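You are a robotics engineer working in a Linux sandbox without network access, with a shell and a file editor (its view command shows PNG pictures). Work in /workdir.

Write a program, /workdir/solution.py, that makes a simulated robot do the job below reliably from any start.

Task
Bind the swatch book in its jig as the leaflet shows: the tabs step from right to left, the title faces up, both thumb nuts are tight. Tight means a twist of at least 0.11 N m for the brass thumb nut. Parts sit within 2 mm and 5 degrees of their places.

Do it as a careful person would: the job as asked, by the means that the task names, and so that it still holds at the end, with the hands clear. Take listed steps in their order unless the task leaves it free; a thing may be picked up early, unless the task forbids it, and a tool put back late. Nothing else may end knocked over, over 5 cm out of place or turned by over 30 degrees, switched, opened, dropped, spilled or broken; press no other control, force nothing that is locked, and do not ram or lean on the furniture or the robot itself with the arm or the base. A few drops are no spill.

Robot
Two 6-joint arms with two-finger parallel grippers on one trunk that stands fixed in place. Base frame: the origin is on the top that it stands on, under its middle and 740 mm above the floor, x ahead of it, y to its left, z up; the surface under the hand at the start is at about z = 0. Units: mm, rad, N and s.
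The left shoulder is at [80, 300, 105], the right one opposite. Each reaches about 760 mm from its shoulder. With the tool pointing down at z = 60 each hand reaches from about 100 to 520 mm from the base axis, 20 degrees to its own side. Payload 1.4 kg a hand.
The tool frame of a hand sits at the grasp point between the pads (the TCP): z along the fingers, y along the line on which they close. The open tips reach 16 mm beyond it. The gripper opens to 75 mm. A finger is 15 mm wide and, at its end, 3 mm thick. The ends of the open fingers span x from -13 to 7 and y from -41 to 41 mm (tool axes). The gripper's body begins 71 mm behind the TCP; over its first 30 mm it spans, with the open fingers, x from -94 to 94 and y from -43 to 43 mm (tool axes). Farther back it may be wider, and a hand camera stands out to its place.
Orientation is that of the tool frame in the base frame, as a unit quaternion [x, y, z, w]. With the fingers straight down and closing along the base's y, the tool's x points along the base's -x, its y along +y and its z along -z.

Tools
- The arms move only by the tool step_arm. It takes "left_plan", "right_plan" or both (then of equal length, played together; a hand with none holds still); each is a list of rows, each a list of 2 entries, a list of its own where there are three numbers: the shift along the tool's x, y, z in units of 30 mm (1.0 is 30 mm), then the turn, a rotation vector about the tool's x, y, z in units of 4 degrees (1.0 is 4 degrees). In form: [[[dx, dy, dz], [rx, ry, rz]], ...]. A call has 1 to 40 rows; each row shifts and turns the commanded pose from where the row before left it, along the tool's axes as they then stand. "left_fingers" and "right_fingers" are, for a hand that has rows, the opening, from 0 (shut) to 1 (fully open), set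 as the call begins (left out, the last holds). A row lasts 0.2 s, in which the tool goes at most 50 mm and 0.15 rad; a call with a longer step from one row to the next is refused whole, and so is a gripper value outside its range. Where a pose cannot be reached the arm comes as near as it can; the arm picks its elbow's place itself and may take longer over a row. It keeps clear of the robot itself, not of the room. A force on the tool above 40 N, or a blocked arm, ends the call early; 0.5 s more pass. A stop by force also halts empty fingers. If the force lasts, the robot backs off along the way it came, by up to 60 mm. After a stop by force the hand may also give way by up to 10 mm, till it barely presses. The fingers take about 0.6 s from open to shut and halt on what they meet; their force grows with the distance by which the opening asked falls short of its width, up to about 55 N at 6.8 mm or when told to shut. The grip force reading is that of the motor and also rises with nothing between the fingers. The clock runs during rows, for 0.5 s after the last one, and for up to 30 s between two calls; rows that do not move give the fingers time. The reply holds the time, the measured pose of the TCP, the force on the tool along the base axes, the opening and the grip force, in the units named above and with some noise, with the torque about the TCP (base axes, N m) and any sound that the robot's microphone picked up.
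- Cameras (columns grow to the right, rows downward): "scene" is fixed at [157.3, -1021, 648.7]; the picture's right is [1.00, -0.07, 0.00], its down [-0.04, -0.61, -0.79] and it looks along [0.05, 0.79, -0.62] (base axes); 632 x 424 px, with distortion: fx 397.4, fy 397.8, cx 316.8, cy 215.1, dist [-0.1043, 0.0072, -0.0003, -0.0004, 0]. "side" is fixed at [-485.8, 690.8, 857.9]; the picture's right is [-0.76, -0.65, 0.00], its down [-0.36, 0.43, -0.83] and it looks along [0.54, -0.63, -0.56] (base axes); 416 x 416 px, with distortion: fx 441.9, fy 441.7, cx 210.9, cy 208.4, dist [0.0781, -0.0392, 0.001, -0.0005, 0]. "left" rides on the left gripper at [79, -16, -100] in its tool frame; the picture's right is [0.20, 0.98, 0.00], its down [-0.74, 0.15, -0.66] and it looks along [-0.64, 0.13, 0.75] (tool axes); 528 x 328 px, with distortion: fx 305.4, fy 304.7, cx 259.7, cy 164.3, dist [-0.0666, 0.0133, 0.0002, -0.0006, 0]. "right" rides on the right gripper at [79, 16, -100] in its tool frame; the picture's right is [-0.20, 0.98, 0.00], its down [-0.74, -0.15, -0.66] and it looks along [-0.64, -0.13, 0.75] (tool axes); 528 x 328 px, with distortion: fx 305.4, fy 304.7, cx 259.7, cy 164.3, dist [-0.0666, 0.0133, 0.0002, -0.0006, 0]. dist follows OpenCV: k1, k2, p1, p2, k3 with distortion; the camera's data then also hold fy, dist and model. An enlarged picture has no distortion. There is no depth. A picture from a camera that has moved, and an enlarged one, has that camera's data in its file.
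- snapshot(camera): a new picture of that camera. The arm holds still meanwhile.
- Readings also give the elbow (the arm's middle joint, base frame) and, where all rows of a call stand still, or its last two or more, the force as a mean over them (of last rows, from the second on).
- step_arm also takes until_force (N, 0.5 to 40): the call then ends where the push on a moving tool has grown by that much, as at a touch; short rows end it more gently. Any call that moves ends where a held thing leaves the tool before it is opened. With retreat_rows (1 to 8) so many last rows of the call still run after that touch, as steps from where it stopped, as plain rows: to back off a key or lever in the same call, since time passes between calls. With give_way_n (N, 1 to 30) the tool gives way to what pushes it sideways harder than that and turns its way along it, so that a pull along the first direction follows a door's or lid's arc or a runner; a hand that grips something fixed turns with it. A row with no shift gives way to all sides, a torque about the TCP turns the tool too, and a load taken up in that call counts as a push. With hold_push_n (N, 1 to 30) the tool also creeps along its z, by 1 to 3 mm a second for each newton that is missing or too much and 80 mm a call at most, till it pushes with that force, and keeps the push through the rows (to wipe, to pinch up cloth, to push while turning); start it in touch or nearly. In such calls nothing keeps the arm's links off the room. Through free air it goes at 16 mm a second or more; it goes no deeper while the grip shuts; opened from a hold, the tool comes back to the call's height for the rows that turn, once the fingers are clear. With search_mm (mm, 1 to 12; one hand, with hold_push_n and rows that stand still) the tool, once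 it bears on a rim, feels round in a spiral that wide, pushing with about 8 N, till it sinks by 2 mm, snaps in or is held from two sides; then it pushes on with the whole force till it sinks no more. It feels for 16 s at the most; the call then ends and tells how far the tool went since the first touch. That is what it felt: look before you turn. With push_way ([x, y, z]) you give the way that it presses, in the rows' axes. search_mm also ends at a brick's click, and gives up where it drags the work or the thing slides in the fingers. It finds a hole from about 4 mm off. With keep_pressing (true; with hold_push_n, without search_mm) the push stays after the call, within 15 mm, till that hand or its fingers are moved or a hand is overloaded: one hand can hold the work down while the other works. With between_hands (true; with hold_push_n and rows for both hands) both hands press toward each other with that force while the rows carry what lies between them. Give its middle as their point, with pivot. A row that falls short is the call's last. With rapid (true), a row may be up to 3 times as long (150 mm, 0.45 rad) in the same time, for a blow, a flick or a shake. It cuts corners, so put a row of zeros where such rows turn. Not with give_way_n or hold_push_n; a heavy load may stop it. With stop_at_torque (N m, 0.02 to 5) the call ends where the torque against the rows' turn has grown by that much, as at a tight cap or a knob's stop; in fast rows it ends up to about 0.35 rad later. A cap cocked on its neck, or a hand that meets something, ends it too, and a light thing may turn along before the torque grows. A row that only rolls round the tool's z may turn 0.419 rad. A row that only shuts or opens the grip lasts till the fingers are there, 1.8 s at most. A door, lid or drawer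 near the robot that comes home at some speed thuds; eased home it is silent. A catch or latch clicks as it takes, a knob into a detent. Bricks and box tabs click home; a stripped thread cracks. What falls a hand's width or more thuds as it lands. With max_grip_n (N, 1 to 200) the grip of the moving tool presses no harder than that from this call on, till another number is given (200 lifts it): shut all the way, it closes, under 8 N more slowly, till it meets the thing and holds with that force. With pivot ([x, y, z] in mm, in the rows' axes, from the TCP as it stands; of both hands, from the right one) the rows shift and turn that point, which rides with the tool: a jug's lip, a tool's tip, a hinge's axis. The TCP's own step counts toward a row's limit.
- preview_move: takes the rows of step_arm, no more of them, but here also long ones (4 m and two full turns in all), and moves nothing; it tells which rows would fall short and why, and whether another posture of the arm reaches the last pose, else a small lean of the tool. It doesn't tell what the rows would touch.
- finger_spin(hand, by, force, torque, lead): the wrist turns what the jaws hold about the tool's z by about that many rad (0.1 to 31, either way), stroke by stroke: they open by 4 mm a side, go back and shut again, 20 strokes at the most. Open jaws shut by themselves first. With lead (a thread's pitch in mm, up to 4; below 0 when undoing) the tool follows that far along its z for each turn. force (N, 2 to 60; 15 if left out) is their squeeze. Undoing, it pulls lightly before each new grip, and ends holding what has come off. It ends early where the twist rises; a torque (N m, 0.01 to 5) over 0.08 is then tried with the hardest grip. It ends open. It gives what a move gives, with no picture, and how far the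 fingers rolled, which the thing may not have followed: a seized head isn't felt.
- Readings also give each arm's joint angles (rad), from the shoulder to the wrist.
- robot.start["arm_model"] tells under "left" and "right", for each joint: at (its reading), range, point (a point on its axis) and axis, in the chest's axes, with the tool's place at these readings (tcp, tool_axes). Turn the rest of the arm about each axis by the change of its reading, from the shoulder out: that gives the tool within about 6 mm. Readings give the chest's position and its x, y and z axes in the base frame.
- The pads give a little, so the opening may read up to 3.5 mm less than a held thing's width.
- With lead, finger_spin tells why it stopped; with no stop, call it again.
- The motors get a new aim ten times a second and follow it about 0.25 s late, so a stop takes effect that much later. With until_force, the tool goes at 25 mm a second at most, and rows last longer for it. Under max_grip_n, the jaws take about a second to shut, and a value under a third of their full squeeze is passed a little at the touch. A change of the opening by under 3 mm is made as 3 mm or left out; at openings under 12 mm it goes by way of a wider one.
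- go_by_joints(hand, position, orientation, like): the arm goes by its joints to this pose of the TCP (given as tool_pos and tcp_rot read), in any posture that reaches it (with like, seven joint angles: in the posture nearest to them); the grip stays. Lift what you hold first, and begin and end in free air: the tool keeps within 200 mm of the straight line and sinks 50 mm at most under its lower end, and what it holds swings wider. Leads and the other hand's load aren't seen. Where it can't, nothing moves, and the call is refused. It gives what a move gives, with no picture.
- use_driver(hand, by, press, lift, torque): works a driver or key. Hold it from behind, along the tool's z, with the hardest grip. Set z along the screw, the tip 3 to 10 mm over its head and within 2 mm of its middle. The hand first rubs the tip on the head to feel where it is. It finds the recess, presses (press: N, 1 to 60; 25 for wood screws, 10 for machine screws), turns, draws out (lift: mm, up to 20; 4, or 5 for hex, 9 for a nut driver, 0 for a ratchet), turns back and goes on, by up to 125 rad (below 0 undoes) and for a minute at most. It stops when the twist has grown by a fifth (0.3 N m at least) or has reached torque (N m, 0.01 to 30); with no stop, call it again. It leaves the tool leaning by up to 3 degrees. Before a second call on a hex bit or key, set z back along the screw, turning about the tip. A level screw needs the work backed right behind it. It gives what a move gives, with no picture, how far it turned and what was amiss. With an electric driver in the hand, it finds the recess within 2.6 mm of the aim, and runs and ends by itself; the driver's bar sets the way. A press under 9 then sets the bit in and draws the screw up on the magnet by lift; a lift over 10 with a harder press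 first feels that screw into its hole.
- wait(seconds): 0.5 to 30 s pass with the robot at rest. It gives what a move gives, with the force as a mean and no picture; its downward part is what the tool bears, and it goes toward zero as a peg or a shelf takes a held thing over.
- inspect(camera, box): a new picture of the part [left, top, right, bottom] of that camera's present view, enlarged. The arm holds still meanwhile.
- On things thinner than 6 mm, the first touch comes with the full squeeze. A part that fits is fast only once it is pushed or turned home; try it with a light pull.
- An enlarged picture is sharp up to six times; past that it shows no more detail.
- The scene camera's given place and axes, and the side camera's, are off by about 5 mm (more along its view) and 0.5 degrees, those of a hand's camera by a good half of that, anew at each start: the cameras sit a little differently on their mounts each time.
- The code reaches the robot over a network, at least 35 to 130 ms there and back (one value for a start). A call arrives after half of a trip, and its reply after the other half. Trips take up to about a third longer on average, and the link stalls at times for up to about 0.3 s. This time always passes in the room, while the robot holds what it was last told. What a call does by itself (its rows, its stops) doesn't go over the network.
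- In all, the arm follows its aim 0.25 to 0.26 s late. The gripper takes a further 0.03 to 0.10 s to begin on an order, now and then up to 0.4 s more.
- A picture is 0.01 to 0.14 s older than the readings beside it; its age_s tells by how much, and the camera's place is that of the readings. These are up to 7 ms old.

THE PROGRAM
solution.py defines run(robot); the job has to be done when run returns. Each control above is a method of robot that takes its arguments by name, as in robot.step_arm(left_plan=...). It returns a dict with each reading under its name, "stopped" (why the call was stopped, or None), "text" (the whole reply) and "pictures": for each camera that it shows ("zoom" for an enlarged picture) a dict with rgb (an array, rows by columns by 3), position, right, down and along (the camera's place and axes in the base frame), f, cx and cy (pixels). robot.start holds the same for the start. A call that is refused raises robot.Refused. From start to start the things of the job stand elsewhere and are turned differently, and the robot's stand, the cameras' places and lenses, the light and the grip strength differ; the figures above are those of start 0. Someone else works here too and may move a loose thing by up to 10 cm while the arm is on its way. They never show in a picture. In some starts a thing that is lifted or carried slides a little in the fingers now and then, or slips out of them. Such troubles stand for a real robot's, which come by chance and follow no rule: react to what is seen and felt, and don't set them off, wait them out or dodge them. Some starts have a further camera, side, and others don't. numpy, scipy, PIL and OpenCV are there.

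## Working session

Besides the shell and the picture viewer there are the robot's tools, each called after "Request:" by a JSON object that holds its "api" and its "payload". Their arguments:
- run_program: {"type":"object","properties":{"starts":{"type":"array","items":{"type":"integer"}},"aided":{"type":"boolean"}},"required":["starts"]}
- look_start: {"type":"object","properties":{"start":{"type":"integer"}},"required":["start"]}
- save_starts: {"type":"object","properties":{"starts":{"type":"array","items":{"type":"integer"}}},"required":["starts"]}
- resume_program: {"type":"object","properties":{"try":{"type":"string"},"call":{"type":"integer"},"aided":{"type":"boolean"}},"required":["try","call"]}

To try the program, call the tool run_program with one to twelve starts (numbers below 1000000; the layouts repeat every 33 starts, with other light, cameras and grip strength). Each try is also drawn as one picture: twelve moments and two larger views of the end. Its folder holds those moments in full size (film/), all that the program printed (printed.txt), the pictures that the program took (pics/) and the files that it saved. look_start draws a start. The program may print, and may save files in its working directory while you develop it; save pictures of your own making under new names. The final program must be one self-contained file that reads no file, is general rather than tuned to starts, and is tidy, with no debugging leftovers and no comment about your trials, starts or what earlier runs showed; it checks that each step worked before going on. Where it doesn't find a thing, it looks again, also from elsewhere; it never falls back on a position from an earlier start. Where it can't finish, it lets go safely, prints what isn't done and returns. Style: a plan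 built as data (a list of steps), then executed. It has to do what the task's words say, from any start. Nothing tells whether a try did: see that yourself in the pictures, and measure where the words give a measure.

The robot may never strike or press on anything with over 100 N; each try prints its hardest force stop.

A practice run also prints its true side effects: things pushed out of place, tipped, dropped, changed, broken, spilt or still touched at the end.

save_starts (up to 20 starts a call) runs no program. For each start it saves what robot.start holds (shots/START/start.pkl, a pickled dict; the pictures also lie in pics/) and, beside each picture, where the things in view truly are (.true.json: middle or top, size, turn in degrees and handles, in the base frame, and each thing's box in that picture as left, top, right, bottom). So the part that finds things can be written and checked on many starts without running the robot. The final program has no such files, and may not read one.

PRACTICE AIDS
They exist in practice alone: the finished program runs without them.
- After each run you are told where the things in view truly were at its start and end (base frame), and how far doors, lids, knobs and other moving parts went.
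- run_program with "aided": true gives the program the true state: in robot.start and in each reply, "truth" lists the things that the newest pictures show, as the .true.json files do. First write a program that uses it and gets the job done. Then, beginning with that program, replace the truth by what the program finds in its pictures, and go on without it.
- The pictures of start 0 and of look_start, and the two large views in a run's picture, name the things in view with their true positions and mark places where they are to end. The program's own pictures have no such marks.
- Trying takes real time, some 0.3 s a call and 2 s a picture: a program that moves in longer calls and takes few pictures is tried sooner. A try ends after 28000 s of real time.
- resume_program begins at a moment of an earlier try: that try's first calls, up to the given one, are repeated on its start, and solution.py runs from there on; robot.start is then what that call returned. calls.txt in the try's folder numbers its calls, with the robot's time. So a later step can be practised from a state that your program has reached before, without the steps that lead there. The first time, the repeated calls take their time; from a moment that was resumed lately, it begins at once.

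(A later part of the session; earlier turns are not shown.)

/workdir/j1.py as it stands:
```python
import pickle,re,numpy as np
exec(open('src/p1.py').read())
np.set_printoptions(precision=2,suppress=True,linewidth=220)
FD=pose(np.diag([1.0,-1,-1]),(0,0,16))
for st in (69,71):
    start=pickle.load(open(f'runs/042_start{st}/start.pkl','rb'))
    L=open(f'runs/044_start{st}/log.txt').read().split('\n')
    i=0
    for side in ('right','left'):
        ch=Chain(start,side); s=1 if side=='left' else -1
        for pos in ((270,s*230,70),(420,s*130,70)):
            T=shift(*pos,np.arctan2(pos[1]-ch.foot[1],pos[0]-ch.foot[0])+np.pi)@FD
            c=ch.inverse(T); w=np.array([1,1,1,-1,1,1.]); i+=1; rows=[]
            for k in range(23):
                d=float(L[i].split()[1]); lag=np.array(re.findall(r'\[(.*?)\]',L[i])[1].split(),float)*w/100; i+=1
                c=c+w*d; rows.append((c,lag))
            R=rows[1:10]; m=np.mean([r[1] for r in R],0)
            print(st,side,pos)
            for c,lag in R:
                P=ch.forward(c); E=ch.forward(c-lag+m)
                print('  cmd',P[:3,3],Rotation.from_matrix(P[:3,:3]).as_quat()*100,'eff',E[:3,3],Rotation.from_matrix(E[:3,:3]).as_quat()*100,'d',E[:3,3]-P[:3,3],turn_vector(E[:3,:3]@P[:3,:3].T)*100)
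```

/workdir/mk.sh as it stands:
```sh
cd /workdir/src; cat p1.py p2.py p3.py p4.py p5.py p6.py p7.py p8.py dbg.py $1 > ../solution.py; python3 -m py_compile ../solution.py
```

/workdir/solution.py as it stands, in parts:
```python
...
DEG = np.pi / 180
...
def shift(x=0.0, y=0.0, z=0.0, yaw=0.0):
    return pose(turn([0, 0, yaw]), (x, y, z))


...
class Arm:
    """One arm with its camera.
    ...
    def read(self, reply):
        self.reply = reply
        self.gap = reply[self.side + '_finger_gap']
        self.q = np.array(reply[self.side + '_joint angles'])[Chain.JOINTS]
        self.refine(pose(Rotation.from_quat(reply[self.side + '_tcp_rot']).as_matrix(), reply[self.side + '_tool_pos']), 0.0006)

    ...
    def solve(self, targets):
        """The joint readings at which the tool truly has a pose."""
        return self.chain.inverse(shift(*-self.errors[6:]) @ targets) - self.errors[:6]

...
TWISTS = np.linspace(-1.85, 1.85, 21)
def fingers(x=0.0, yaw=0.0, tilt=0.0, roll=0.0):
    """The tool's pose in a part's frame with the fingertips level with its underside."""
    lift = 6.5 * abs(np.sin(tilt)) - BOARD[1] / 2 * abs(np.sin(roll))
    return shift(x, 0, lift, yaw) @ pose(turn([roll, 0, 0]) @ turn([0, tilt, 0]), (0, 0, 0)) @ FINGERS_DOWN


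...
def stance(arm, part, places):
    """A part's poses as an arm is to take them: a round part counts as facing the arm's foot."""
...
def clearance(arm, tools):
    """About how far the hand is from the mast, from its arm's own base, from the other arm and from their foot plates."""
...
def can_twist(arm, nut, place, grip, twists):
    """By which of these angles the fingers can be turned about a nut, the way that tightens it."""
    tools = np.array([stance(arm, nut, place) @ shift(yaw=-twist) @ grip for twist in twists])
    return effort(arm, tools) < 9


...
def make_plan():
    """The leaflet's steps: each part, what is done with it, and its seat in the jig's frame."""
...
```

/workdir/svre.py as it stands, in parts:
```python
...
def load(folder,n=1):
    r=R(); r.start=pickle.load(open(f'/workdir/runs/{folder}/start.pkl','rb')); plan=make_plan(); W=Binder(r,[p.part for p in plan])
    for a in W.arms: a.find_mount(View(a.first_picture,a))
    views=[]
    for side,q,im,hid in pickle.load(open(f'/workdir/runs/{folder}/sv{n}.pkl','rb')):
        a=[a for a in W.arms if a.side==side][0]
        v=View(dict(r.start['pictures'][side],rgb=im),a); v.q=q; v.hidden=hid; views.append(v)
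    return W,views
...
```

```bash
cd /workdir && sed -i 's/range(23)/range(22)/' j1.py && python3 j1.py | head -60
```

```text
69 right (270, -230, 70)
  cmd [ 265.78 -227.37   68.2 ] [-16.02  98.67  -2.36  -1.56] eff [ 265.66 -227.76   68.77] [-16.13  98.65  -2.39  -1.76] d [-0.12 -0.39  0.57] [-0.12  0.38  0.2 ]
  cmd [ 265.54 -227.26   67.32] [-16.03  98.66  -2.48  -1.63] eff [ 264.42 -227.82   67.06] [-16.07  98.65  -2.42  -1.89] d [-1.13 -0.56 -0.26] [0.04 0.53 0.07]
  cmd [ 265.3  -227.15   66.45] [-16.03  98.66  -2.6   -1.71] eff [ 264.49 -227.     66.96] [-16.06  98.65  -2.8   -1.77] d [-0.8   0.14  0.51] [-0.41  0.06  0.06]
  cmd [ 265.05 -227.04   65.57] [-16.03  98.65  -2.72  -1.78] eff [ 265.51 -226.73   65.58] [-16.04  98.65  -2.76  -1.58] d [0.46 0.3  0.01] [-0.01 -0.41  0.03]
  cmd [ 264.8  -226.93   64.7 ] [-16.04  98.65  -2.84  -1.85] eff [ 265.51 -226.73   65.58] [-16.04  98.65  -2.76  -1.58] d [0.71 0.2  0.89] [ 0.25 -0.51  0.02]
  cmd [ 264.54 -226.82   63.82] [-16.04  98.64  -2.97  -1.92] eff [ 264.92 -226.71   63.93] [-15.97  98.65  -3.02  -1.98] d [0.37 0.11 0.11] [-0.13  0.1  -0.14]
  cmd [ 263.9  -226.57   61.64] [-16.05  98.63  -3.27  -2.1 ] eff [ 264.54 -226.65   62.16] [-15.93  98.66  -3.02  -1.97] d [ 0.64 -0.08  0.52] [ 0.53 -0.18 -0.25]
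  cmd [ 263.23 -226.33   59.47] [-16.06  98.61  -3.58  -2.27] eff [ 263.51 -226.1    58.68] [-15.9   98.63  -3.64  -2.31] d [ 0.28  0.23 -0.79] [-0.14  0.06 -0.34]
  cmd [ 261.85 -225.88   55.16] [-16.09  98.57  -4.2   -2.6 ] eff [ 261.35 -225.87   53.62] [-16.26  98.55  -4.22  -2.59] d [-0.5   0.02 -1.54] [-0.01 -0.02  0.34]
69 right (420, -130, 70)
  cmd [ 414.43 -120.45   60.87] [-21.89  97.53  -2.45  -1.42] eff [ 415.11 -120.32   62.9 ] [-22.    97.52  -2.24  -1.11] d [0.68 0.13 2.03] [ 0.54 -0.5   0.23]
  cmd [ 414.11 -120.     59.62] [-21.9   97.53  -2.57  -1.48] eff [ 413.73 -120.08   56.7 ] [-21.99  97.5   -2.73  -1.89] d [-0.38 -0.08 -2.91] [-0.49  0.73  0.17]
  cmd [ 413.78 -119.55   58.36] [-21.9   97.52  -2.7   -1.55] eff [ 413.72 -118.96   56.79] [-21.98  97.5   -2.67  -1.8 ] d [-0.06  0.59 -1.57] [-0.05  0.51  0.14]
  cmd [ 413.45 -119.11   57.11] [-21.9   97.52  -2.82  -1.61] eff [ 413.87 -119.21   56.68] [-21.9   97.51  -2.98  -1.73] d [ 0.42 -0.1  -0.44] [-0.35  0.17 -0.01]
  cmd [ 413.12 -118.66   55.86] [-21.91  97.51  -2.95  -1.68] eff [ 413.63 -118.83   55.61] [-21.88  97.52  -3.    -1.73] d [ 0.52 -0.16 -0.25] [-0.12  0.09 -0.06]
  cmd [ 412.78 -118.22   54.61] [-21.91  97.51  -3.08  -1.74] eff [ 412.6  -118.73   52.3 ] [-21.92  97.5   -3.02  -1.86] d [-0.18 -0.51 -2.31] [0.05 0.27 0.01]
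  cmd [ 411.91 -117.13   51.49] [-21.92  97.49  -3.39  -1.9 ] eff [ 411.73 -117.48   51.85] [-21.81  97.51  -3.49  -1.84] d [-0.18 -0.35  0.37] [-0.18 -0.16 -0.22]
  cmd [ 411.01 -116.06   48.37] [-21.93  97.47  -3.71  -2.05] eff [ 411.12 -115.49   50.79] [-21.85  97.51  -3.45  -1.75] d [0.1  0.57 2.42] [ 0.64 -0.47 -0.16]
  cmd [ 409.15 -113.96   42.14] [-21.96  97.43  -4.35  -2.35] eff [ 408.3  -114.04   44.82] [-21.9   97.45  -4.44  -2.04] d [-0.85 -0.08  2.69] [-0.03 -0.64 -0.09]
69 left (270, 230, 70)
  cmd [265.78 227.36  68.19] [16.07 98.66  2.36 -1.56] eff [265.68 227.99  68.41] [16.02 98.67  2.29 -1.66] d [-0.1   0.63  0.22] [-0.1   0.22  0.11]
  cmd [265.54 227.24  67.31] [16.07 98.66  2.48 -1.63] eff [265.73 227.97  68.45] [16.02 98.67  2.29 -1.63] d [0.19 0.72 1.14] [-0.38  0.04  0.1 ]
  cmd [265.29 227.13  66.44] [16.07 98.65  2.6  -1.71] eff [265.79 227.01  66.42] [16.12 98.64  2.74 -1.69] d [ 0.5  -0.12 -0.02] [ 0.27 -0.08 -0.11]
  cmd [265.04 227.02  65.56] [16.08 98.65  2.72 -1.78] eff [265.79 227.01  66.42] [16.12 98.64  2.74 -1.69] d [ 0.75 -0.01  0.86] [ 0.01 -0.18 -0.1 ]
  cmd [264.79 226.92  64.69] [16.08 98.64  2.84 -1.85] eff [264.78 226.83  64.41] [16.12 98.64  2.76 -1.86] d [-0.01 -0.08 -0.27] [-0.17  0.04 -0.08]
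  cmd [264.54 226.81  63.81] [16.08 98.63  2.97 -1.92] eff [264.47 226.48  63.08] [16.23 98.61  3.18 -1.85] d [-0.07 -0.33 -0.74] [ 0.39 -0.2  -0.3 ]
  cmd [263.89 226.56  61.63] [16.09 98.62  3.27 -2.1 ] eff [263.09 226.62  61.22] [16.17 98.61  3.22 -2.07] d [-0.8   0.06 -0.41] [-0.12 -0.03 -0.15]
  cmd [263.23 226.31  59.46] [16.11 98.6   3.58 -2.27] eff [262.84 225.8   58.74] [15.89 98.63  3.65 -2.33] d [-0.38 -0.52 -0.72] [0.15 0.08 0.44]
  cmd [261.84 225.87  55.14] [16.13 98.57  4.21 -2.6 ] eff [261.71 225.56  55.1 ] [16.09 98.57  4.17 -2.63] d [-0.13 -0.32 -0.05] [-0.06  0.07  0.09]
69 left (420, 130, 70)
  cmd [414.44 120.46  60.86] [21.92 97.53  2.45 -1.42] eff [414.72 120.89  61.5 ] [21.96 97.52  2.35 -1.42] d [0.29 0.44 0.64] [-0.19  0.05 -0.08]
  cmd [414.11 120.01  59.61] [21.92 97.52  2.57 -1.48] eff [414.65 120.17  60.53] [21.87 97.54  2.35 -1.37] d [0.53 0.16 0.92] [-0.49 -0.12  0.1 ]
  cmd [413.78 119.56  58.36] [21.92 97.52  2.7  -1.55] eff [413.77 119.61  56.65] [22.06 97.48  2.92 -1.75] d [-0.02  0.05 -1.7 ] [ 0.53  0.31 -0.29]
  cmd [413.45 119.11  57.1 ] [21.93 97.51  2.82 -1.61] eff [413.65 119.06  56.65] [22.03 97.48  2.88 -1.73] d [ 0.2  -0.05 -0.45] [ 0.16  0.2  -0.22]
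  cmd [413.12 118.67  55.85] [21.93 97.51  2.95 -1.68] eff [413.76 118.5   56.46] [22.04 97.49  2.87 -1.64] d [ 0.64 -0.17  0.61] [-0.17 -0.03 -0.22]
  cmd [412.78 118.23  54.6 ] [21.93 97.5   3.08 -1.74] eff [412.53 118.66  54.17] [21.68 97.56  3.13 -1.78] d [-0.25  0.44 -0.43] [0.12 0.04 0.52]
  cmd [411.91 117.13  51.48] [21.94 97.49  3.39 -1.9 ] eff [412.   116.94  52.19] [21.76 97.53  3.4  -1.65] d [ 0.09 -0.19  0.72] [-0.09 -0.5   0.37]
  cmd [411.01 116.06  48.35] [21.95 97.47  3.71 -2.05] eff [409.85 115.61  47.42] [21.95 97.46  3.86 -2.13] d [-1.16 -0.45 -0.93] [0.33 0.08 0.  ]
  cmd [409.15 113.97  42.12] [21.98 97.43  4.35 -2.35] eff [408.79 113.78  42.77] [22.07 97.41  4.26 -2.3 ] d [-0.36 -0.18  0.65] [-0.2  -0.04 -0.19]
71 right (270, -230, 70)
  cmd [ 265.8  -227.37   68.21] [-16.01  98.67  -2.36  -1.56] eff [ 264.83 -228.02   67.19] [-15.86  98.69  -2.45  -1.66] d [-0.97 -0.66 -1.01] [-0.22  0.16 -0.3 ]
  cmd [ 265.56 -227.25   67.33] [-16.01  98.67  -2.48  -1.63] eff [ 265.28 -227.84   66.84] [-15.86  98.69  -2.44  -1.62] d [-0.28 -0.59 -0.49] [ 0.07 -0.03 -0.31]
  cmd [ 265.31 -227.14   66.45] [-16.02  98.66  -2.6   -1.71] eff [ 264.68 -227.71   64.85] [-15.97  98.66  -2.6   -2.12] d [-0.63 -0.57 -1.6 ] [-0.13  0.81 -0.11]
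  cmd [ 265.07 -227.03   65.58] [-16.02  98.65  -2.72  -1.78] eff [ 264.62 -227.48   64.84] [-16.07  98.64  -2.8   -2.09] d [-0.45 -0.44 -0.74] [-0.25  0.58  0.09]
  cmd [ 264.82 -226.93   64.7 ] [-16.02  98.65  -2.84  -1.85] eff [ 265.47 -227.1    64.53] [-16.08  98.64  -2.76  -1.88] d [ 0.65 -0.17 -0.17] [0.15 0.08 0.11]
  cmd [ 264.56 -226.82   63.83] [-16.03  98.64  -2.97  -1.92] eff [ 265.4  -226.59   63.64] [-16.07  98.65  -2.75  -1.8 ] d [ 0.84  0.23 -0.18] [ 0.47 -0.17  0.08]
  cmd [ 263.92 -226.57   61.65] [-16.04  98.63  -3.27  -2.1 ] eff [ 264.01 -225.22   61.78] [-16.24  98.6   -3.16  -1.98] d [0.1  1.35 0.13] [ 0.27 -0.18  0.42]
  cmd [ 263.25 -226.33   59.48] [-16.05  98.61  -3.58  -2.27] eff [ 263.02 -225.66   59.66] [-16.01  98.62  -3.63  -2.15] d [-0.23  0.67  0.18] [-0.05 -0.24 -0.08]
  cmd [ 261.87 -225.88   55.17] [-16.08  98.58  -4.2   -2.61] eff [ 262.99 -225.6    59.  ] [-16.11  98.57  -4.43  -2.12] d [1.12 0.28 3.84] [-0.29 -1.03  0.12]
71 right (420, -130, 70)
  cmd [ 414.45 -120.46   60.88] [-21.89  97.53  -2.45  -1.42] eff [ 415.14 -120.26   60.72] [-21.82  97.55  -2.34  -1.31] d [ 0.69  0.2  -0.16] [ 0.26 -0.16 -0.14]
  cmd [ 414.12 -120.     59.62] [-21.89  97.53  -2.57  -1.48] eff [ 414.8  -120.24   58.81] [-21.91  97.53  -2.53  -1.53] d [ 0.68 -0.24 -0.81] [0.06 0.12 0.03]
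  cmd [ 413.8  -119.56   58.37] [-21.9   97.52  -2.7   -1.55] eff [ 414.8  -120.24   58.81] [-21.91  97.53  -2.53  -1.53] d [ 1.01 -0.68  0.44] [0.34 0.05 0.02]
  cmd [ 413.46 -119.11   57.12] [-21.9   97.52  -2.82  -1.61] eff [ 413.43 -118.6    57.89] [-21.82  97.53  -2.99  -1.52] d [-0.03  0.51  0.77] [-0.3  -0.26 -0.15]
  cmd [ 413.13 -118.67   55.87] [-21.9   97.51  -2.95  -1.68] eff [ 412.44 -119.     55.67] [-21.83  97.53  -3.06  -1.7 ] d [-0.68 -0.33 -0.2 ] [-0.23 -0.   -0.14]
  cmd [ 412.79 -118.23   54.62] [-21.91  97.51  -3.08  -1.74] eff [ 411.88 -118.5    54.45] [-21.92  97.5   -3.13  -1.87] d [-0.91 -0.27 -0.17] [-0.16  0.24  0.03]
  cmd [ 411.92 -117.13   51.49] [-21.92  97.49  -3.39  -1.9 ] eff [ 411.05 -116.4    50.98] [-22.01  97.46  -3.59  -2.04] d [-0.87  0.73 -0.52] [-0.45  0.2   0.19]
  cmd [ 411.03 -116.06   48.38] [-21.93  97.47  -3.71  -2.05] eff [ 411.32 -115.94   49.55] [-21.92  97.48  -3.57  -1.94] d [0.29 0.12 1.18] [ 0.33 -0.16 -0.  ]
  cmd [ 409.17 -113.97   42.15] [-21.95  97.44  -4.35  -2.35] eff [ 408.97 -114.03   41.64] [-22.03  97.42  -4.28  -2.32] d [-0.19 -0.07 -0.51] [ 0.15 -0.03  0.16]
```

```bash
cd /workdir && cat plantest.py; sh mk.sh e0.py; cat > j2.py <<'E'
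import os,pickle; os.chdir('/tmp')
exec(open('/workdir/solution.py').read())
class R: start=pickle.load(open('/workdir/shots/31/start.pkl','rb'))
arms=[Arm(R,s) for s in ('right','left')]
print(arms[0].chain.limits, arms[0].chain.foot)
nut=make_plan()[-1].part
for p in [(180,-260),(180,-180),(280,-260),(280,-180),(280,-60),(280,20),(280,70),(382,-198),(325,-141)]:
  for A in arms:
    for tilt in (0,-4,-8,-16):
        g=shift(z=2.5)@fingers(tilt=tilt*DEG); pl=shift(*p,44.5)
        tools=np.array([stance(A,nut,pl)@shift(yaw=-t)@g for t in TWISTS])
        q=A.solve(tools[10])
        if np.isnan(q).any() or (tilt and p[0]>200): continue
        print(p,A.side,tilt,q,''.join('#' if c else '.' for c in can_twist(A,nut,pl,g,TWISTS)),clearance(A,tools)[::2].round())
E
python3 j2.py
```

```text
import pickle,numpy as np,sys,os,time,shutil
shutil.copy('/workdir/solution.py','/tmp/sol.py')
sys.path[:0]=['/tmp','/workdir']; os.chdir('/tmp')
from sol import *
from lays import layout
class R: pass
for s in map(int,sys.argv[1:]):
    r=R(); r.start=pickle.load(open(f'/workdir/shots/{s}/start.pkl','rb')); plan=make_plan(); W=Binder(r,[p.part for p in plan]); L=layout(s)
    for p in W.parts:
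        key={'washer':'silver','nut':'brass'}.get(p.kind,'brown' if p.tab is None else p.name.split()[0])
        c=[t for t in L if t['name'].startswith(key)]
        if c:
            t=c[-1 if p.name.startswith('second') else 0]; p.place=shift(*t['centre'][:2],p.support,t['yaw']*DEG)
    N={p.name.split()[0]:p.place for p in W.parts[:10]}
    rests=[N['black']@shift(-85,0),N['red']@shift(85,92)]
    y=(rests[0][1,3]+rests[1][1,3])/2; y=min((-220,-170,-120,-70,-20,30),key=lambda v:abs(v-y))
    W.jig.place={20:shift(342,-181,0,-np.pi/4),31:shift(164,-220,0,-np.pi/2)}.get(s,shift(264,y,0,-np.pi/2))
    W.bare[:]=True
    for P in rests: W.bare&=~(np.abs(carry(inv(P),TABLE)[...,:2])<(150,130)).all(-1)
    for x,y0,a,b in ((60,300,38,102),(60,-300,38,102),(0,0,45,45)): W.bare&=~(np.abs(TABLE[...,:2]-(x,y0))<(a,b)).all(-1)
    for t in W.things:
        if t.place is not None: W.extent+=list(carry(t.place,box_corners(-t.size/2,t.size/2))[:,:2])
    out=[];t0=time.time()
    for st in plan:
        p=st.part; o=p.name[:3]+':'
        if p.place is None: continue
        for k in range(4):
            try: rt=plan_route(W.arms,p,W.jig.place@st.seat,*W.free_spots(p))
            except Trouble: o+='FAIL'; break
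            g=rt.grip; to=W.jig.place@st.seat if rt.spot is None else rt.spot
            c=min(clearance(rt.arm,stance(rt.arm,p,P)@g) for P in (p.place,to)); x=carry(g,(0,0,16))[0]*np.sign(g[0,0]); tl=-np.arcsin(g[2,0])/DEG
            o+=rt.arm.side[0].upper()+('%d'%round(x) if not p.round and abs(x-13)>1 else '')+('t%d'%round(tl) if abs(tl)>1 else '')+('r' if abs(g[2,1])>.1 else '')+('c%d'%c if c<22 else '')
            p.place=to
            if rt.spot is None: break
        if p.kind=='nut' and 'FAIL' not in o:
            sw=plan_sweep(rt.arm,p,p.place)
            if sw.last-sw.first<3.6 or abs(sw.grip[2,0])>.01: o+='[%.1f %.1f t%.0f]'%(sw.first,sw.last,-np.arcsin(sw.grip[2,0])/DEG)
        out.append(o)
    print(s,round(W.jig.place[1,3]),' '.join(out),'%.0fs'%(time.time()-t0),flush=True)
[[-2.58 -1.54  0.03 -1.54  0.03 -2.06]
 [ 3.02  2.06  3.05  1.54  3.11  2.06]] [  60.1 -300. ]
(180, -260) right 0 [ 0.32 -0.38  2.38  1.14  1.57 -0.  ] ....##......#####.... [ -6.  -4.  11.   5. -17. -14.  11.  28.  11.  -4.  -6.]
(180, -260) right -4 [ 0.32 -0.3   2.34  1.17  1.57 -0.  ] ....###.....#####.... [-7. -3. 14.  9. -8. -4. 17. 28. 14. -3. -7.]
(180, -260) right -8 [ 0.32 -0.22  2.3   1.2   1.57 -0.  ] ....###....######.... [-9. -1. 18. 14.  1.  5. 24. 29. 18. -1. -9.]
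(180, -260) right -16 [ 0.32 -0.07  2.22  1.26  1.57 -0.  ] ...###############... [-11.   3.  19.  26.  19.  24.  38.  30.  19.   3. -11.]
(180, -180) right 0 [ 0.79 -0.2   2.25  1.09  1.57 -0.  ] ##################### [34. 39. 51. 35. 16. 18. 41. 70. 51. 39. 37.]
(180, -180) right -4 [ 0.79 -0.12  2.2   1.13  1.57 -0.  ] ##################### [30. 40. 55. 41. 25. 28. 48. 70. 55. 40. 36.]
(180, -180) right -8 [ 0.79 -0.05  2.15  1.18  1.57 -0.  ] ##################### [27. 41. 58. 47. 34. 38. 56. 71. 58. 41. 34.]
(180, -180) right -16 [ 0.79  0.09  2.06  1.27  1.57 -0.  ] ##################### [22. 39. 61. 60. 53. 58. 72. 72. 61. 44. 32.]
(280, -260) right 0 [ 0.18  0.02  2.06  1.07  1.57 -0.  ] ##################### [ 91.  92. 104.  82.  65.  67.  87. 118. 104.  92.  91.]
(280, -180) right 0 [ 0.5   0.12  1.95  1.07  1.57 -0.  ] ##################### [111. 119. 130. 107.  90.  92. 112. 143. 130. 119. 118.]
(280, -60) right 0 [ 0.83  0.39  1.6   1.15  1.57 -0.  ] ##################### [142. 135. 142. 161. 163. 165. 177. 166. 171. 189. 183.]
(280, -60) left 0 [1.02 0.83 0.91 1.41 1.57 0.  ] #######.......####### [135. 133. 148. 167. 167. 163. 144. 138. 148. 139. 135.]
(280, 20) right 0 [ 0.97  0.65  1.2   1.29  1.57 -0.  ] ##################### [131. 130. 144. 167. 169. 176. 166. 161. 172. 163. 164.]
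(280, 20) left 0 [0.91 0.51 1.42 1.2  1.57 0.  ] ##################### [177. 188. 169. 161. 169. 174. 169. 161. 139. 129. 134.]
(280, 70) right 0 [ 1.03  0.88  0.81  1.45  1.57 -0.  ] #####...........##### [131. 141. 141. 131. 137. 157. 160. 168. 140. 125. 127.]
(280, 70) left 0 [0.81 0.37 1.64 1.14 1.57 0.  ] ##################### [178. 184. 173. 168. 177. 159. 157. 163. 144. 137. 145.]
(382, -198) right 0 [ 0.31  0.44  1.53  1.17  1.57 -0.  ] ##################### [202. 206. 217. 190. 175. 177. 195. 224. 217. 206. 202.]
(325, -141) right 0 [ 0.54  0.33  1.68  1.13  1.57 -0.  ] ##################### [162. 177. 188. 162. 147. 149. 167. 197. 188. 177. 174.]
```

```bash
cd /workdir && for d in runs/042_*; do echo $d; awk '/CK first nut/{f=1} f' $d/log.txt | grep -E 'route|on posts|pulled|seated|TROUBLE|nut height|  down|  seen' | awk '/seen/{s=$0;next} /on posts/{print s} {print}' | cut -c1-110 | head -22; done
```

```text
runs/042_start67
154 route first nut [ 392.43 -134.78   -0.06    0.01   -0.      7.43] right x0 yaw0 tilt-0 roll0 None t 1251.6
156   down [ 1.81 -0.32 -2.43] [-1.4, -1.0, 3.1] [ 392.15 -137.1    -0.01]
161   seen [0.22 0.41] 57.26
162   on posts [-0.27  0.28] 48.78 1.73 [5.5, 6.8, 6.3]
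163   seated [ 0.94 -0.87  1.    0.19 -0.08 -0.09]
187   nut height 44.85 True
187 route second nut [403.57 -67.37  -0.    -0.    -0.     4.87] right x0 yaw0 tilt-0 roll0 None t 1663.0
190   down [ 2.03 -0.09 -2.25] [3.2, 1.6, 2.1] [403.12 -67.32  -0.  ]
194   seen [-0.14 -0.43] 54.18
195   on posts [-0.53 -0.53] 48.58 1.16 [2.7, 0.3, 5.6]
196   seated [ 0.58 -0.1   1.    0.02  0.09 -0.18]
220   nut height 45.08 True
runs/042_start68
141 route first nut [413.7  -58.94   0.02   0.    -0.    -2.93] right x0 yaw0 tilt8 roll0 None t 1134.5
144   down [ 0.28 -0.32 -4.01] [2.0, 0.6, 1.0] [410.04 -62.37  -0.01]
150   seen [0.55 0.28] 58.15
151   on posts [0.18 0.74] 48.53 1.07 [0.6, 1.9, 9.1]
152   seated [ 0.33  0.71  1.36  0.19  0.   -0.03]
176   nut height 45.65 True
176 route second nut [668.29 -68.27 -13.05   8.7   12.49   4.71] right x0 yaw0 tilt43 roll0 [392.  84.   0.] t
177 TROUBLE second nut 0 the second nut is not where it was
177 route second nut [ 372.66 -128.65    2.88    6.44   -1.8     1.01] right x0 yaw0 tilt-0 roll0 None t 1539.
179   down [ 0.57  0.14 -2.64] [-0.7, -1.3, 2.5] [ 373.56 -131.39   -0.34]
183   seen [-0.33  0.05] 53.24
184   on posts [-0.19  0.16] 48.43 1.6 [2.3, 0.5, 9.9]
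185   seated [ 2.02 -0.68  0.79  0.17 -0.   -0.11]
209   nut height 45.17 True
runs/042_start69
157 route first nut [440.6   86.16  -0.06   0.01  -0.    -6.04] left x0 yaw0 tilt8 roll0 None t 1301.4
160   down [ 1.29 -0.24 -1.54] [-2.8, 2.3, 2.2] [441.54  87.45  -0.02]
167   seen [-0.14  0.17] 53.54
168   on posts [ 1.18 -1.32] 50.5 1.27 [1.2, -3.1, 7.2]
169   pulled 3.04 [-1.7, 1.1, -4.4]
170   seated [ 2.01  2.52 -1.17 -0.02 -0.1   0.1 ]
177 TROUBLE first nut 0 the first nut does not show on its post
179 TROUBLE first nut 1 the first nut does not show on the posts
179 route first nut [381.48  -8.42  -0.01  -0.    -0.    -4.81] right x0 yaw0 tilt-0 roll0 None t 1566.6
183   down [ 1.93 -4.56 -2.5 ] [5.5, 2.2, 3.1] [379.26  -8.     0.  ]
185 TROUBLE first nut 2 the book is not clear to see
185 route first nut [379.26  -8.     0.     0.     0.    -5.74] right x3 yaw-0 tilt2 roll0 None t 1605.2
187 TROUBLE first nut 3 the book is not clear to see
187 route first nut [ 151.02  -92.23    0.     -0.     -0.   -114.09] right x0 yaw0 tilt-0 roll0 None t 1629.0
191   down [-0.19  0.25 -3.24] [0.3, 0.3, 2.2] [150.19 -91.91   0.  ]
193 TROUBLE first nut 4 the book is not clear to see
193 route first nut [ 150.19  -91.91    0.     -0.      0.   -114.51] right x1 yaw0 tilt0 roll-0 None t 1658.4
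196 TROUBLE first nut 5 the book is not clear to see
196 route first nut [ 150.53  -90.75    0.     -0.     -0.   -114.3 ] right x0 yaw0 tilt-0 roll0 None t 1680.5
198   down [-0.05  1.23 -2.98] [1.1, -0.4, 3.1] [150.65 -90.49  -0.  ]
200 TROUBLE first nut 6 the book is not clear to see
200 route first nut [ 150.65  -90.49   -0.     -0.      0.   -114.66] right x1 yaw0 tilt-1 roll0 None t 1704.2
runs/042_start70
117 route first nut [ 384.93 -278.89   -0.07    0.05    0.02   42.3 ] right x0 yaw0 tilt-0 roll0 None t 1176.9
120   down [ 0.79 -0.26 -3.83] [0.9, 0.2, 1.7] [ 383.91 -278.73   -0.01]
124   seen [-0.19  0.02] 55.05
125   on posts [ 0.15 -0.39] 52.04 2.24 [2.9, -0.6, 8.3]
126   seated [ 1.26 -0.44  2.26  0.06  0.01 -0.02]
150   nut height 44.15 True
150 route second nut [ 515.72 -207.21   -0.04   -0.     -0.     -6.19] right x0 yaw0 tilt8 roll0 None t 1516.6
153   down [ 1.67  1.36 -0.85] [9.8, 0.9, 4.1] [ 511.19 -205.74   -0.02]
157   seen [0.31 0.5 ] 53.47
158   on posts [0.4  0.09] 48.51 1.5 [-0.6, -1.5, 6.3]
159   seated [ 0.29  0.33 -0.12  0.18  0.1  -0.03]
183   nut height 44.1 True
runs/042_start71
131 route first nut [ 701.73 -189.7   -11.2    -6.43    9.43  -11.4 ] right x0 yaw0 tilt43 roll0 [ 408. -300. 
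132 TROUBLE first nut 0 the first nut is not where it was
132 route first nut [ 479.85 -156.83   -0.03    0.01    0.     -5.64] right x0 yaw0 tilt-0 roll0 None t 1189.6
135   down [ 0.46 -0.97 -2.14] [9.9, 2.0, 5.2] [ 473.39 -160.14    0.  ]
140   seen [-0.4  -0.53] 54.27
141   on posts [-0.37 -0.57] 48.28 1.94 [0.5, -0.7, 8.2]
142   seated [ 1.45 -1.1   0.62  0.09  0.1  -0.01]
158 TROUBLE first nut 1 the first nut does not show on its post
160 TROUBLE first nut 2 the first nut does not show on the posts
160 route first nut [ 481.09 -231.28   -0.13    0.02   -0.02    2.11] right x0 yaw0 tilt-0 roll0 None t 1605.5
162   down [-0.49 -0.75 -2.77] [3.4, 0.0, 1.3] [ 476.26 -233.21   -0.  ]
164 TROUBLE first nut 3 the book is not clear to see
164 route first nut [ 149.85  -90.47    0.     -0.     -0.   -114.39] right x0 yaw0 tilt-0 roll0 None t 1645.5
166   down [ 0.2   0.54 -2.84] [1.7, -0.9, 3.3] [150.34 -91.06   0.  ]
168 TROUBLE first nut 4 the book is not clear to see
168 route first nut [ 150.34  -91.06    0.     -0.      0.   -114.61] right x1 yaw-0 tilt-0 roll-0 None t 1669
171 TROUBLE first nut 5 the book is not clear to see
171 route first nut [ 152.08  -90.9     0.     -0.     -0.   -113.92] right x0 yaw0 tilt-0 roll0 None t 1694.4
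173   down [-0.43 -0.61 -3.57] [0.5, -0.7, 2.3] [152.22 -91.12  -0.  ]
176 TROUBLE first nut 6 the book is not clear to see
176 route first nut [ 152.22  -91.12   -0.     -0.      0.01 -114.2 ] right x-0 yaw0 tilt0 roll-0 None t 1716.
179 TROUBLE first nut 7 the book is not clear to see
runs/042_start72
154 route first nut [ 345.48 -262.68   -0.79    0.03   -0.03    7.75] right x0 yaw0 tilt-0 roll0 None t 1155.3
156   down [ 1.24  0.46 -1.68] [-1.8, 0.2, 2.9] [ 355.25 -254.89   -0.03]
161   seen [0.42 0.59] 55.05
162   on posts [0.44 0.46] 48.46 1.62 [2.6, -0.5, 7.8]
163   seated [ 0.94 -0.7   0.72  0.08  0.13  0.02]
187   nut height 45.9 True
187 route second nut [ 373.22 -149.14  -17.3     7.81   -9.22   19.91] right x0 yaw0 tilt-0 roll0 None t 1506.
188 TROUBLE second nut 0 the second nut is not where it was
188 route second nut [ 353.84 -229.53   -0.02    0.01   -0.01    8.34] right x0 yaw0 tilt-0 roll0 None t 1518.
191   down [ 0.86 -0.04 -2.15] [0.1, -1.0, 2.4] [ 353.97 -230.     -0.01]
194   seen [-0.42  0.34] 53.22
195   on posts [0.12 0.32] 48.23 2.68 [0.5, -0.6, 6.1]
196   seated [ 1.16 -1.22 -0.13  0.18  0.06 -0.05]
220   nut height 45.35 True
runs/042_start73
139 route first nut [ 442.74 -264.05   -0.12   -0.03    0.      6.14] right x0 yaw0 tilt-0 roll0 None t 1193.6
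143   down [ 2.44  0.72 -2.76] [-1.1, -1.1, 2.3] [ 442.66 -267.38   -0.01]
145 TROUBLE first nut 0 the posts are not clear to see
145 route first nut [ 442.48 -270.87   -0.01   -0.01   -0.     -0.82] right x3 yaw0 tilt-1 roll0 None t 1222.4
147 TROUBLE first nut 1 the posts are not clear to see
147 route first nut [ 392.66 -348.98    0.      0.      0.    171.2 ] right x0 yaw0 tilt-0 roll0 None t 1244.7
150   down [ 0.76  0.28 -3.18] [0.2, 0.1, 2.7] [ 392.37 -349.05   -0.  ]
153   seen [-2.06 -2.54] 50.15
154   on posts [-1.91 -2.55] 49.78 0.47 [5.5, 0.8, 10.0]
155   pulled -1.03 [-1.4, -1.8, -3.7]
157 TROUBLE first nut 2 the first nut does not show on the posts
157 route first nut [ 266.73 -188.15   40.76    7.9     8.83   13.44] right x0 yaw0 tilt-0 roll0 None t 1303.8
158 TROUBLE first nut 3 the first nut is not where it was
158 route first nut [ 267.48 -189.88   19.05    6.38   -4.06    3.65] right x0 yaw0 tilt-0 roll0 None t 1315.3
162   down [-0.75  0.65 -5.3 ] [0.7, -0.8, 6.8] [ 268.3  -185.63   18.62]
169   seen [-0.28 -0.16] 50.53
170   on posts [0.04 0.49] 44.75 0.75 [2.8, -0.3, 1.6]
172 TROUBLE first nut 4 the first nut does not show on the posts
172 route first nut [ 496.   -392.59   -0.32   -0.03    0.01   14.41] right x0 yaw0 tilt8 roll0 None t 1491.3
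175   down [-0.81 -0.1  -3.91] [1.2, -0.9, 2.2] [ 493.37 -394.55   -0.01]
177 TROUBLE first nut 5 the posts are not clear to see
177 route first nut [ 391.34 -301.08    0.     -0.     -0.   -179.88] right x0 yaw0 tilt-0 roll0 None t 1536.6
runs/042_start74
175 route first nut [ 353.57 -211.99   -4.48   -9.78   -4.64   -1.14] right x0 yaw0 tilt-0 roll0 None t 1432.1
178   down [ 0.42  0.53 -2.54] [3.1, 0.1, 5.0] [ 351.27 -207.37   -0.54]
182   seen [ 0.42 -0.07] 56.16
183   on posts [0.4  0.14] 48.14 2.25 [1.0, 0.4, 8.1]
184   seated [ 0.01 -1.02  0.42  0.07  0.11  0.01]
208   nut height 46.42 True
208 route second nut [ 401.33 -198.     -0.07    0.03   -0.01  -10.08] right x0 yaw0 tilt-0 roll0 None t 1772.
212   down [-0.09  1.15 -3.92] [-0.1, -0.3, 1.5] [ 401.88 -200.66   -0.01]
215   seen [ 0.29 -0.07] 54.15
216   on posts [0.36 0.37] 48.21 2.53 [-0.6, -0.4, 6.0]
217   seated [ 0.34 -0.8   0.02  0.17  0.02  0.06]
241   nut height 45.62 True
runs/042_start75
227 route first nut [385.07 -52.79  -4.8   10.74  -9.44   5.12] right x0 yaw0 tilt-0 roll0 None t 1825.0
229   down [-0.46  0.72 -3.75] [1.4, 0.9, 2.1] [381.11 -54.39   1.66]
233   seen [0.34 0.17] 55.49
234   on posts [0.16 0.76] 48.47 1.3 [2.2, 1.2, 6.9]
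235   seated [ 0.16 -0.5   1.29  0.17 -0.12  0.04]
259   nut height 47.11 True
259 TROUBLE first nut 0 the first nut does not come tight on its washer
261   seated [2.7  0.49 0.14 0.01 0.21 0.15]
265   nut height 47.02 True
265 TROUBLE first nut 1 the first nut does not come tight on its washer
266   seated [ 1.06  0.19 -0.09  0.14  0.18  0.16]
270   nut height 46.89 True
270 TROUBLE first nut 2 the first nut does not come tight on its washer
271   seated [ 0.62 -0.13 -0.02  0.13  0.1   0.21]
275   nut height 47.07 True
275 TROUBLE first nut 3 the first nut does not come tight on its washer
276   seated [-0.11 -0.42  0.19  0.21  0.06  0.12]
280   nut height 46.86 True
280 TROUBLE first nut 4 the first nut does not come tight on its washer
281   seated [ 0.79 -0.26  0.23  0.15  0.11  0.14]
285   nut height 46.62 True
285 route second nut [433.54 -88.61  -0.01  -0.     0.   -18.96] right x0 yaw0 tilt-0 roll0 None t 2397.9
runs/042_start86
149 route first nut [ 512.46 -197.38   -0.03    0.     -0.     -0.42] right x0 yaw0 tilt8 roll0 None t 1200.5
153   down [ 2.5  -1.24 -1.72] [7.7, 0.4, 5.4] [ 508.89 -197.56    0.  ]
157   seen [0.5  0.55] 53.07
158   on posts [-0.21  0.4 ] 48.77 2.15 [2.6, 0.7, 7.9]
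159   seated [-0.04 -0.66  0.68  0.16  0.09 -0.03]
195 TROUBLE first nut 0 the first nut does not show on its post
197 TROUBLE first nut 1 the first nut does not show on the posts
197 TROUBLE first nut 2 no arm can bring the first nut to the jig
197 TROUBLE first nut 3 no arm can bring the first nut to the jig
197 TROUBLE first nut 4 no arm can bring the first nut to the jig
197 TROUBLE first nut 5 no arm can bring the first nut to the jig
197 TROUBLE first nut 6 no arm can bring the first nut to the jig
197 TROUBLE first nut 7 no arm can bring the first nut to the jig
197 TROUBLE first nut 8 no arm can bring the first nut to the jig
197 TROUBLE first nut 9 no arm can bring the first nut to the jig
runs/042_start93
277 route first nut [394.21  42.21  -0.02   0.01   0.01 -25.58] left x0 yaw0 tilt8 roll0 None t 2301.1
279   down [ 0.49 -0.38 -3.54] [-1.0, 0.5, 1.2] [394.05  39.28  -0.03]
282   seen [-3.55  1.4 ] 49.55
283   on posts [-2.95  0.7 ] 49.14 0.6 [3.7, -2.1, 9.8]
284   pulled -3.26 [-1.6, 1.0, -2.8]
287   seen [0.74 0.12] 53.36
288   on posts [ 0.82 -0.79] 47.26 1.59 [1.6, -2.1, 6.8]
289   seated [-0.09  0.59 -0.72  0.21 -0.13  0.07]
304 TROUBLE first nut 0 the first nut does not show on its post
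306 TROUBLE first nut 1 the first nut does not show on the posts
306 route first nut [515.25  -9.36  -0.     0.01  -0.   -13.4 ] right x0 yaw0 tilt24 roll0 None t 2665.0
309   down [-0.3  -0.19 -1.98] [5.7, 2.6, 4.3] [511.51 -12.28  -0.  ]
311 TROUBLE first nut 2 the book is not clear to see
311 route first nut [511.51 -12.28  -0.     0.    -0.   -18.92] right x1 yaw-0 tilt22 roll1 None t 2694.9
315 TROUBLE first nut 3 the book is not clear to see
315 route first nut [ 456.25  -58.84    0.     -0.     -0.   -149.07] right x0 yaw0 tilt8 roll0 None t 2724.2
317   down [-0.51  0.09 -2.38] [4.0, 2.0, 1.3] [455.46 -58.7    0.  ]
319 TROUBLE first nut 4 the book is not clear to see
319 route first nut [ 455.46  -58.7     0.     -0.      0.   -149.7 ] right x0 yaw0 tilt9 roll-0 None t 2750.8
321 TROUBLE first nut 5 the book is not clear to see
321 route first nut [ 147.95   69.45    0.     -0.     -0.   -103.78] left x0 yaw0 tilt-0 roll0 None t 2629.6
324   down [ 0.77  0.58 -3.47] [-0.2, 0.2, 2.2] [146.63  69.11  -0.  ]
runs/042_start97
136 route first nut [ 307.27 -188.58   -0.96   -0.07    0.      6.06] right x0 yaw0 tilt-0 roll0 None t 1044.2
139   down [-0.88  0.15 -3.39] [-0.2, -1.4, 2.1] [ 307.91 -192.94   -0.01]
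143   seen [0.16 0.51] 54.18
144   on posts [0.51 0.77] 48.05 1.67 [0.2, -1.3, 6.9]
145   seated [-0.05 -0.78  0.14  0.02  0.08 -0.01]
167 TROUBLE first nut 0 the first nut does not show on its post
169 TROUBLE first nut 1 the first nut does not show on the posts
169 route first nut [ 361.04 -160.03   -0.06    0.     -0.01    3.72] right x0 yaw0 tilt-0 roll0 None t 1473.7
172   down [-0.27 -0.02 -3.47] [1.9, -1.0, 3.2] [ 355.14 -156.38   -0.  ]
174 TROUBLE first nut 2 the book is not clear to see
174 route first nut [ 355.14 -156.38   -0.      0.     -0.      4.23] right x0 yaw0 tilt0 roll0 None t 1501.8
176 TROUBLE first nut 3 the book is not clear to see
176 route first nut [ 329.52 -299.79    0.     -0.     -0.   -179.89] right x0 yaw0 tilt-0 roll0 None t 1523.8
179   down [ 0.06  0.2  -2.99] [0.3, -0.2, 3.4] [ 329.33 -299.36   -0.  ]
181 TROUBLE first nut 4 the book is not clear to see
181 route first nut [ 329.33 -299.36   -0.      0.      0.01 -179.62] right x0 yaw-0 tilt1 roll0 None t 1549.8
183 TROUBLE first nut 5 the book is not clear to see
183 route first nut [ 327.94 -272.21    0.     -0.     -0.   -173.18] right x0 yaw0 tilt-0 roll0 None t 1571.3
185   down [-1.03  0.1  -3.67] [0.5, -1.2, 2.0] [ 328.01 -272.19   -0.  ]
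187 TROUBLE first nut 6 the book is not clear to see
187 route first nut [ 328.01 -272.19   -0.     -0.      0.01 -173.46] right x-1 yaw0 tilt0 roll-0 None t 1591.
189 TROUBLE first nut 7 the book is not clear to see
```

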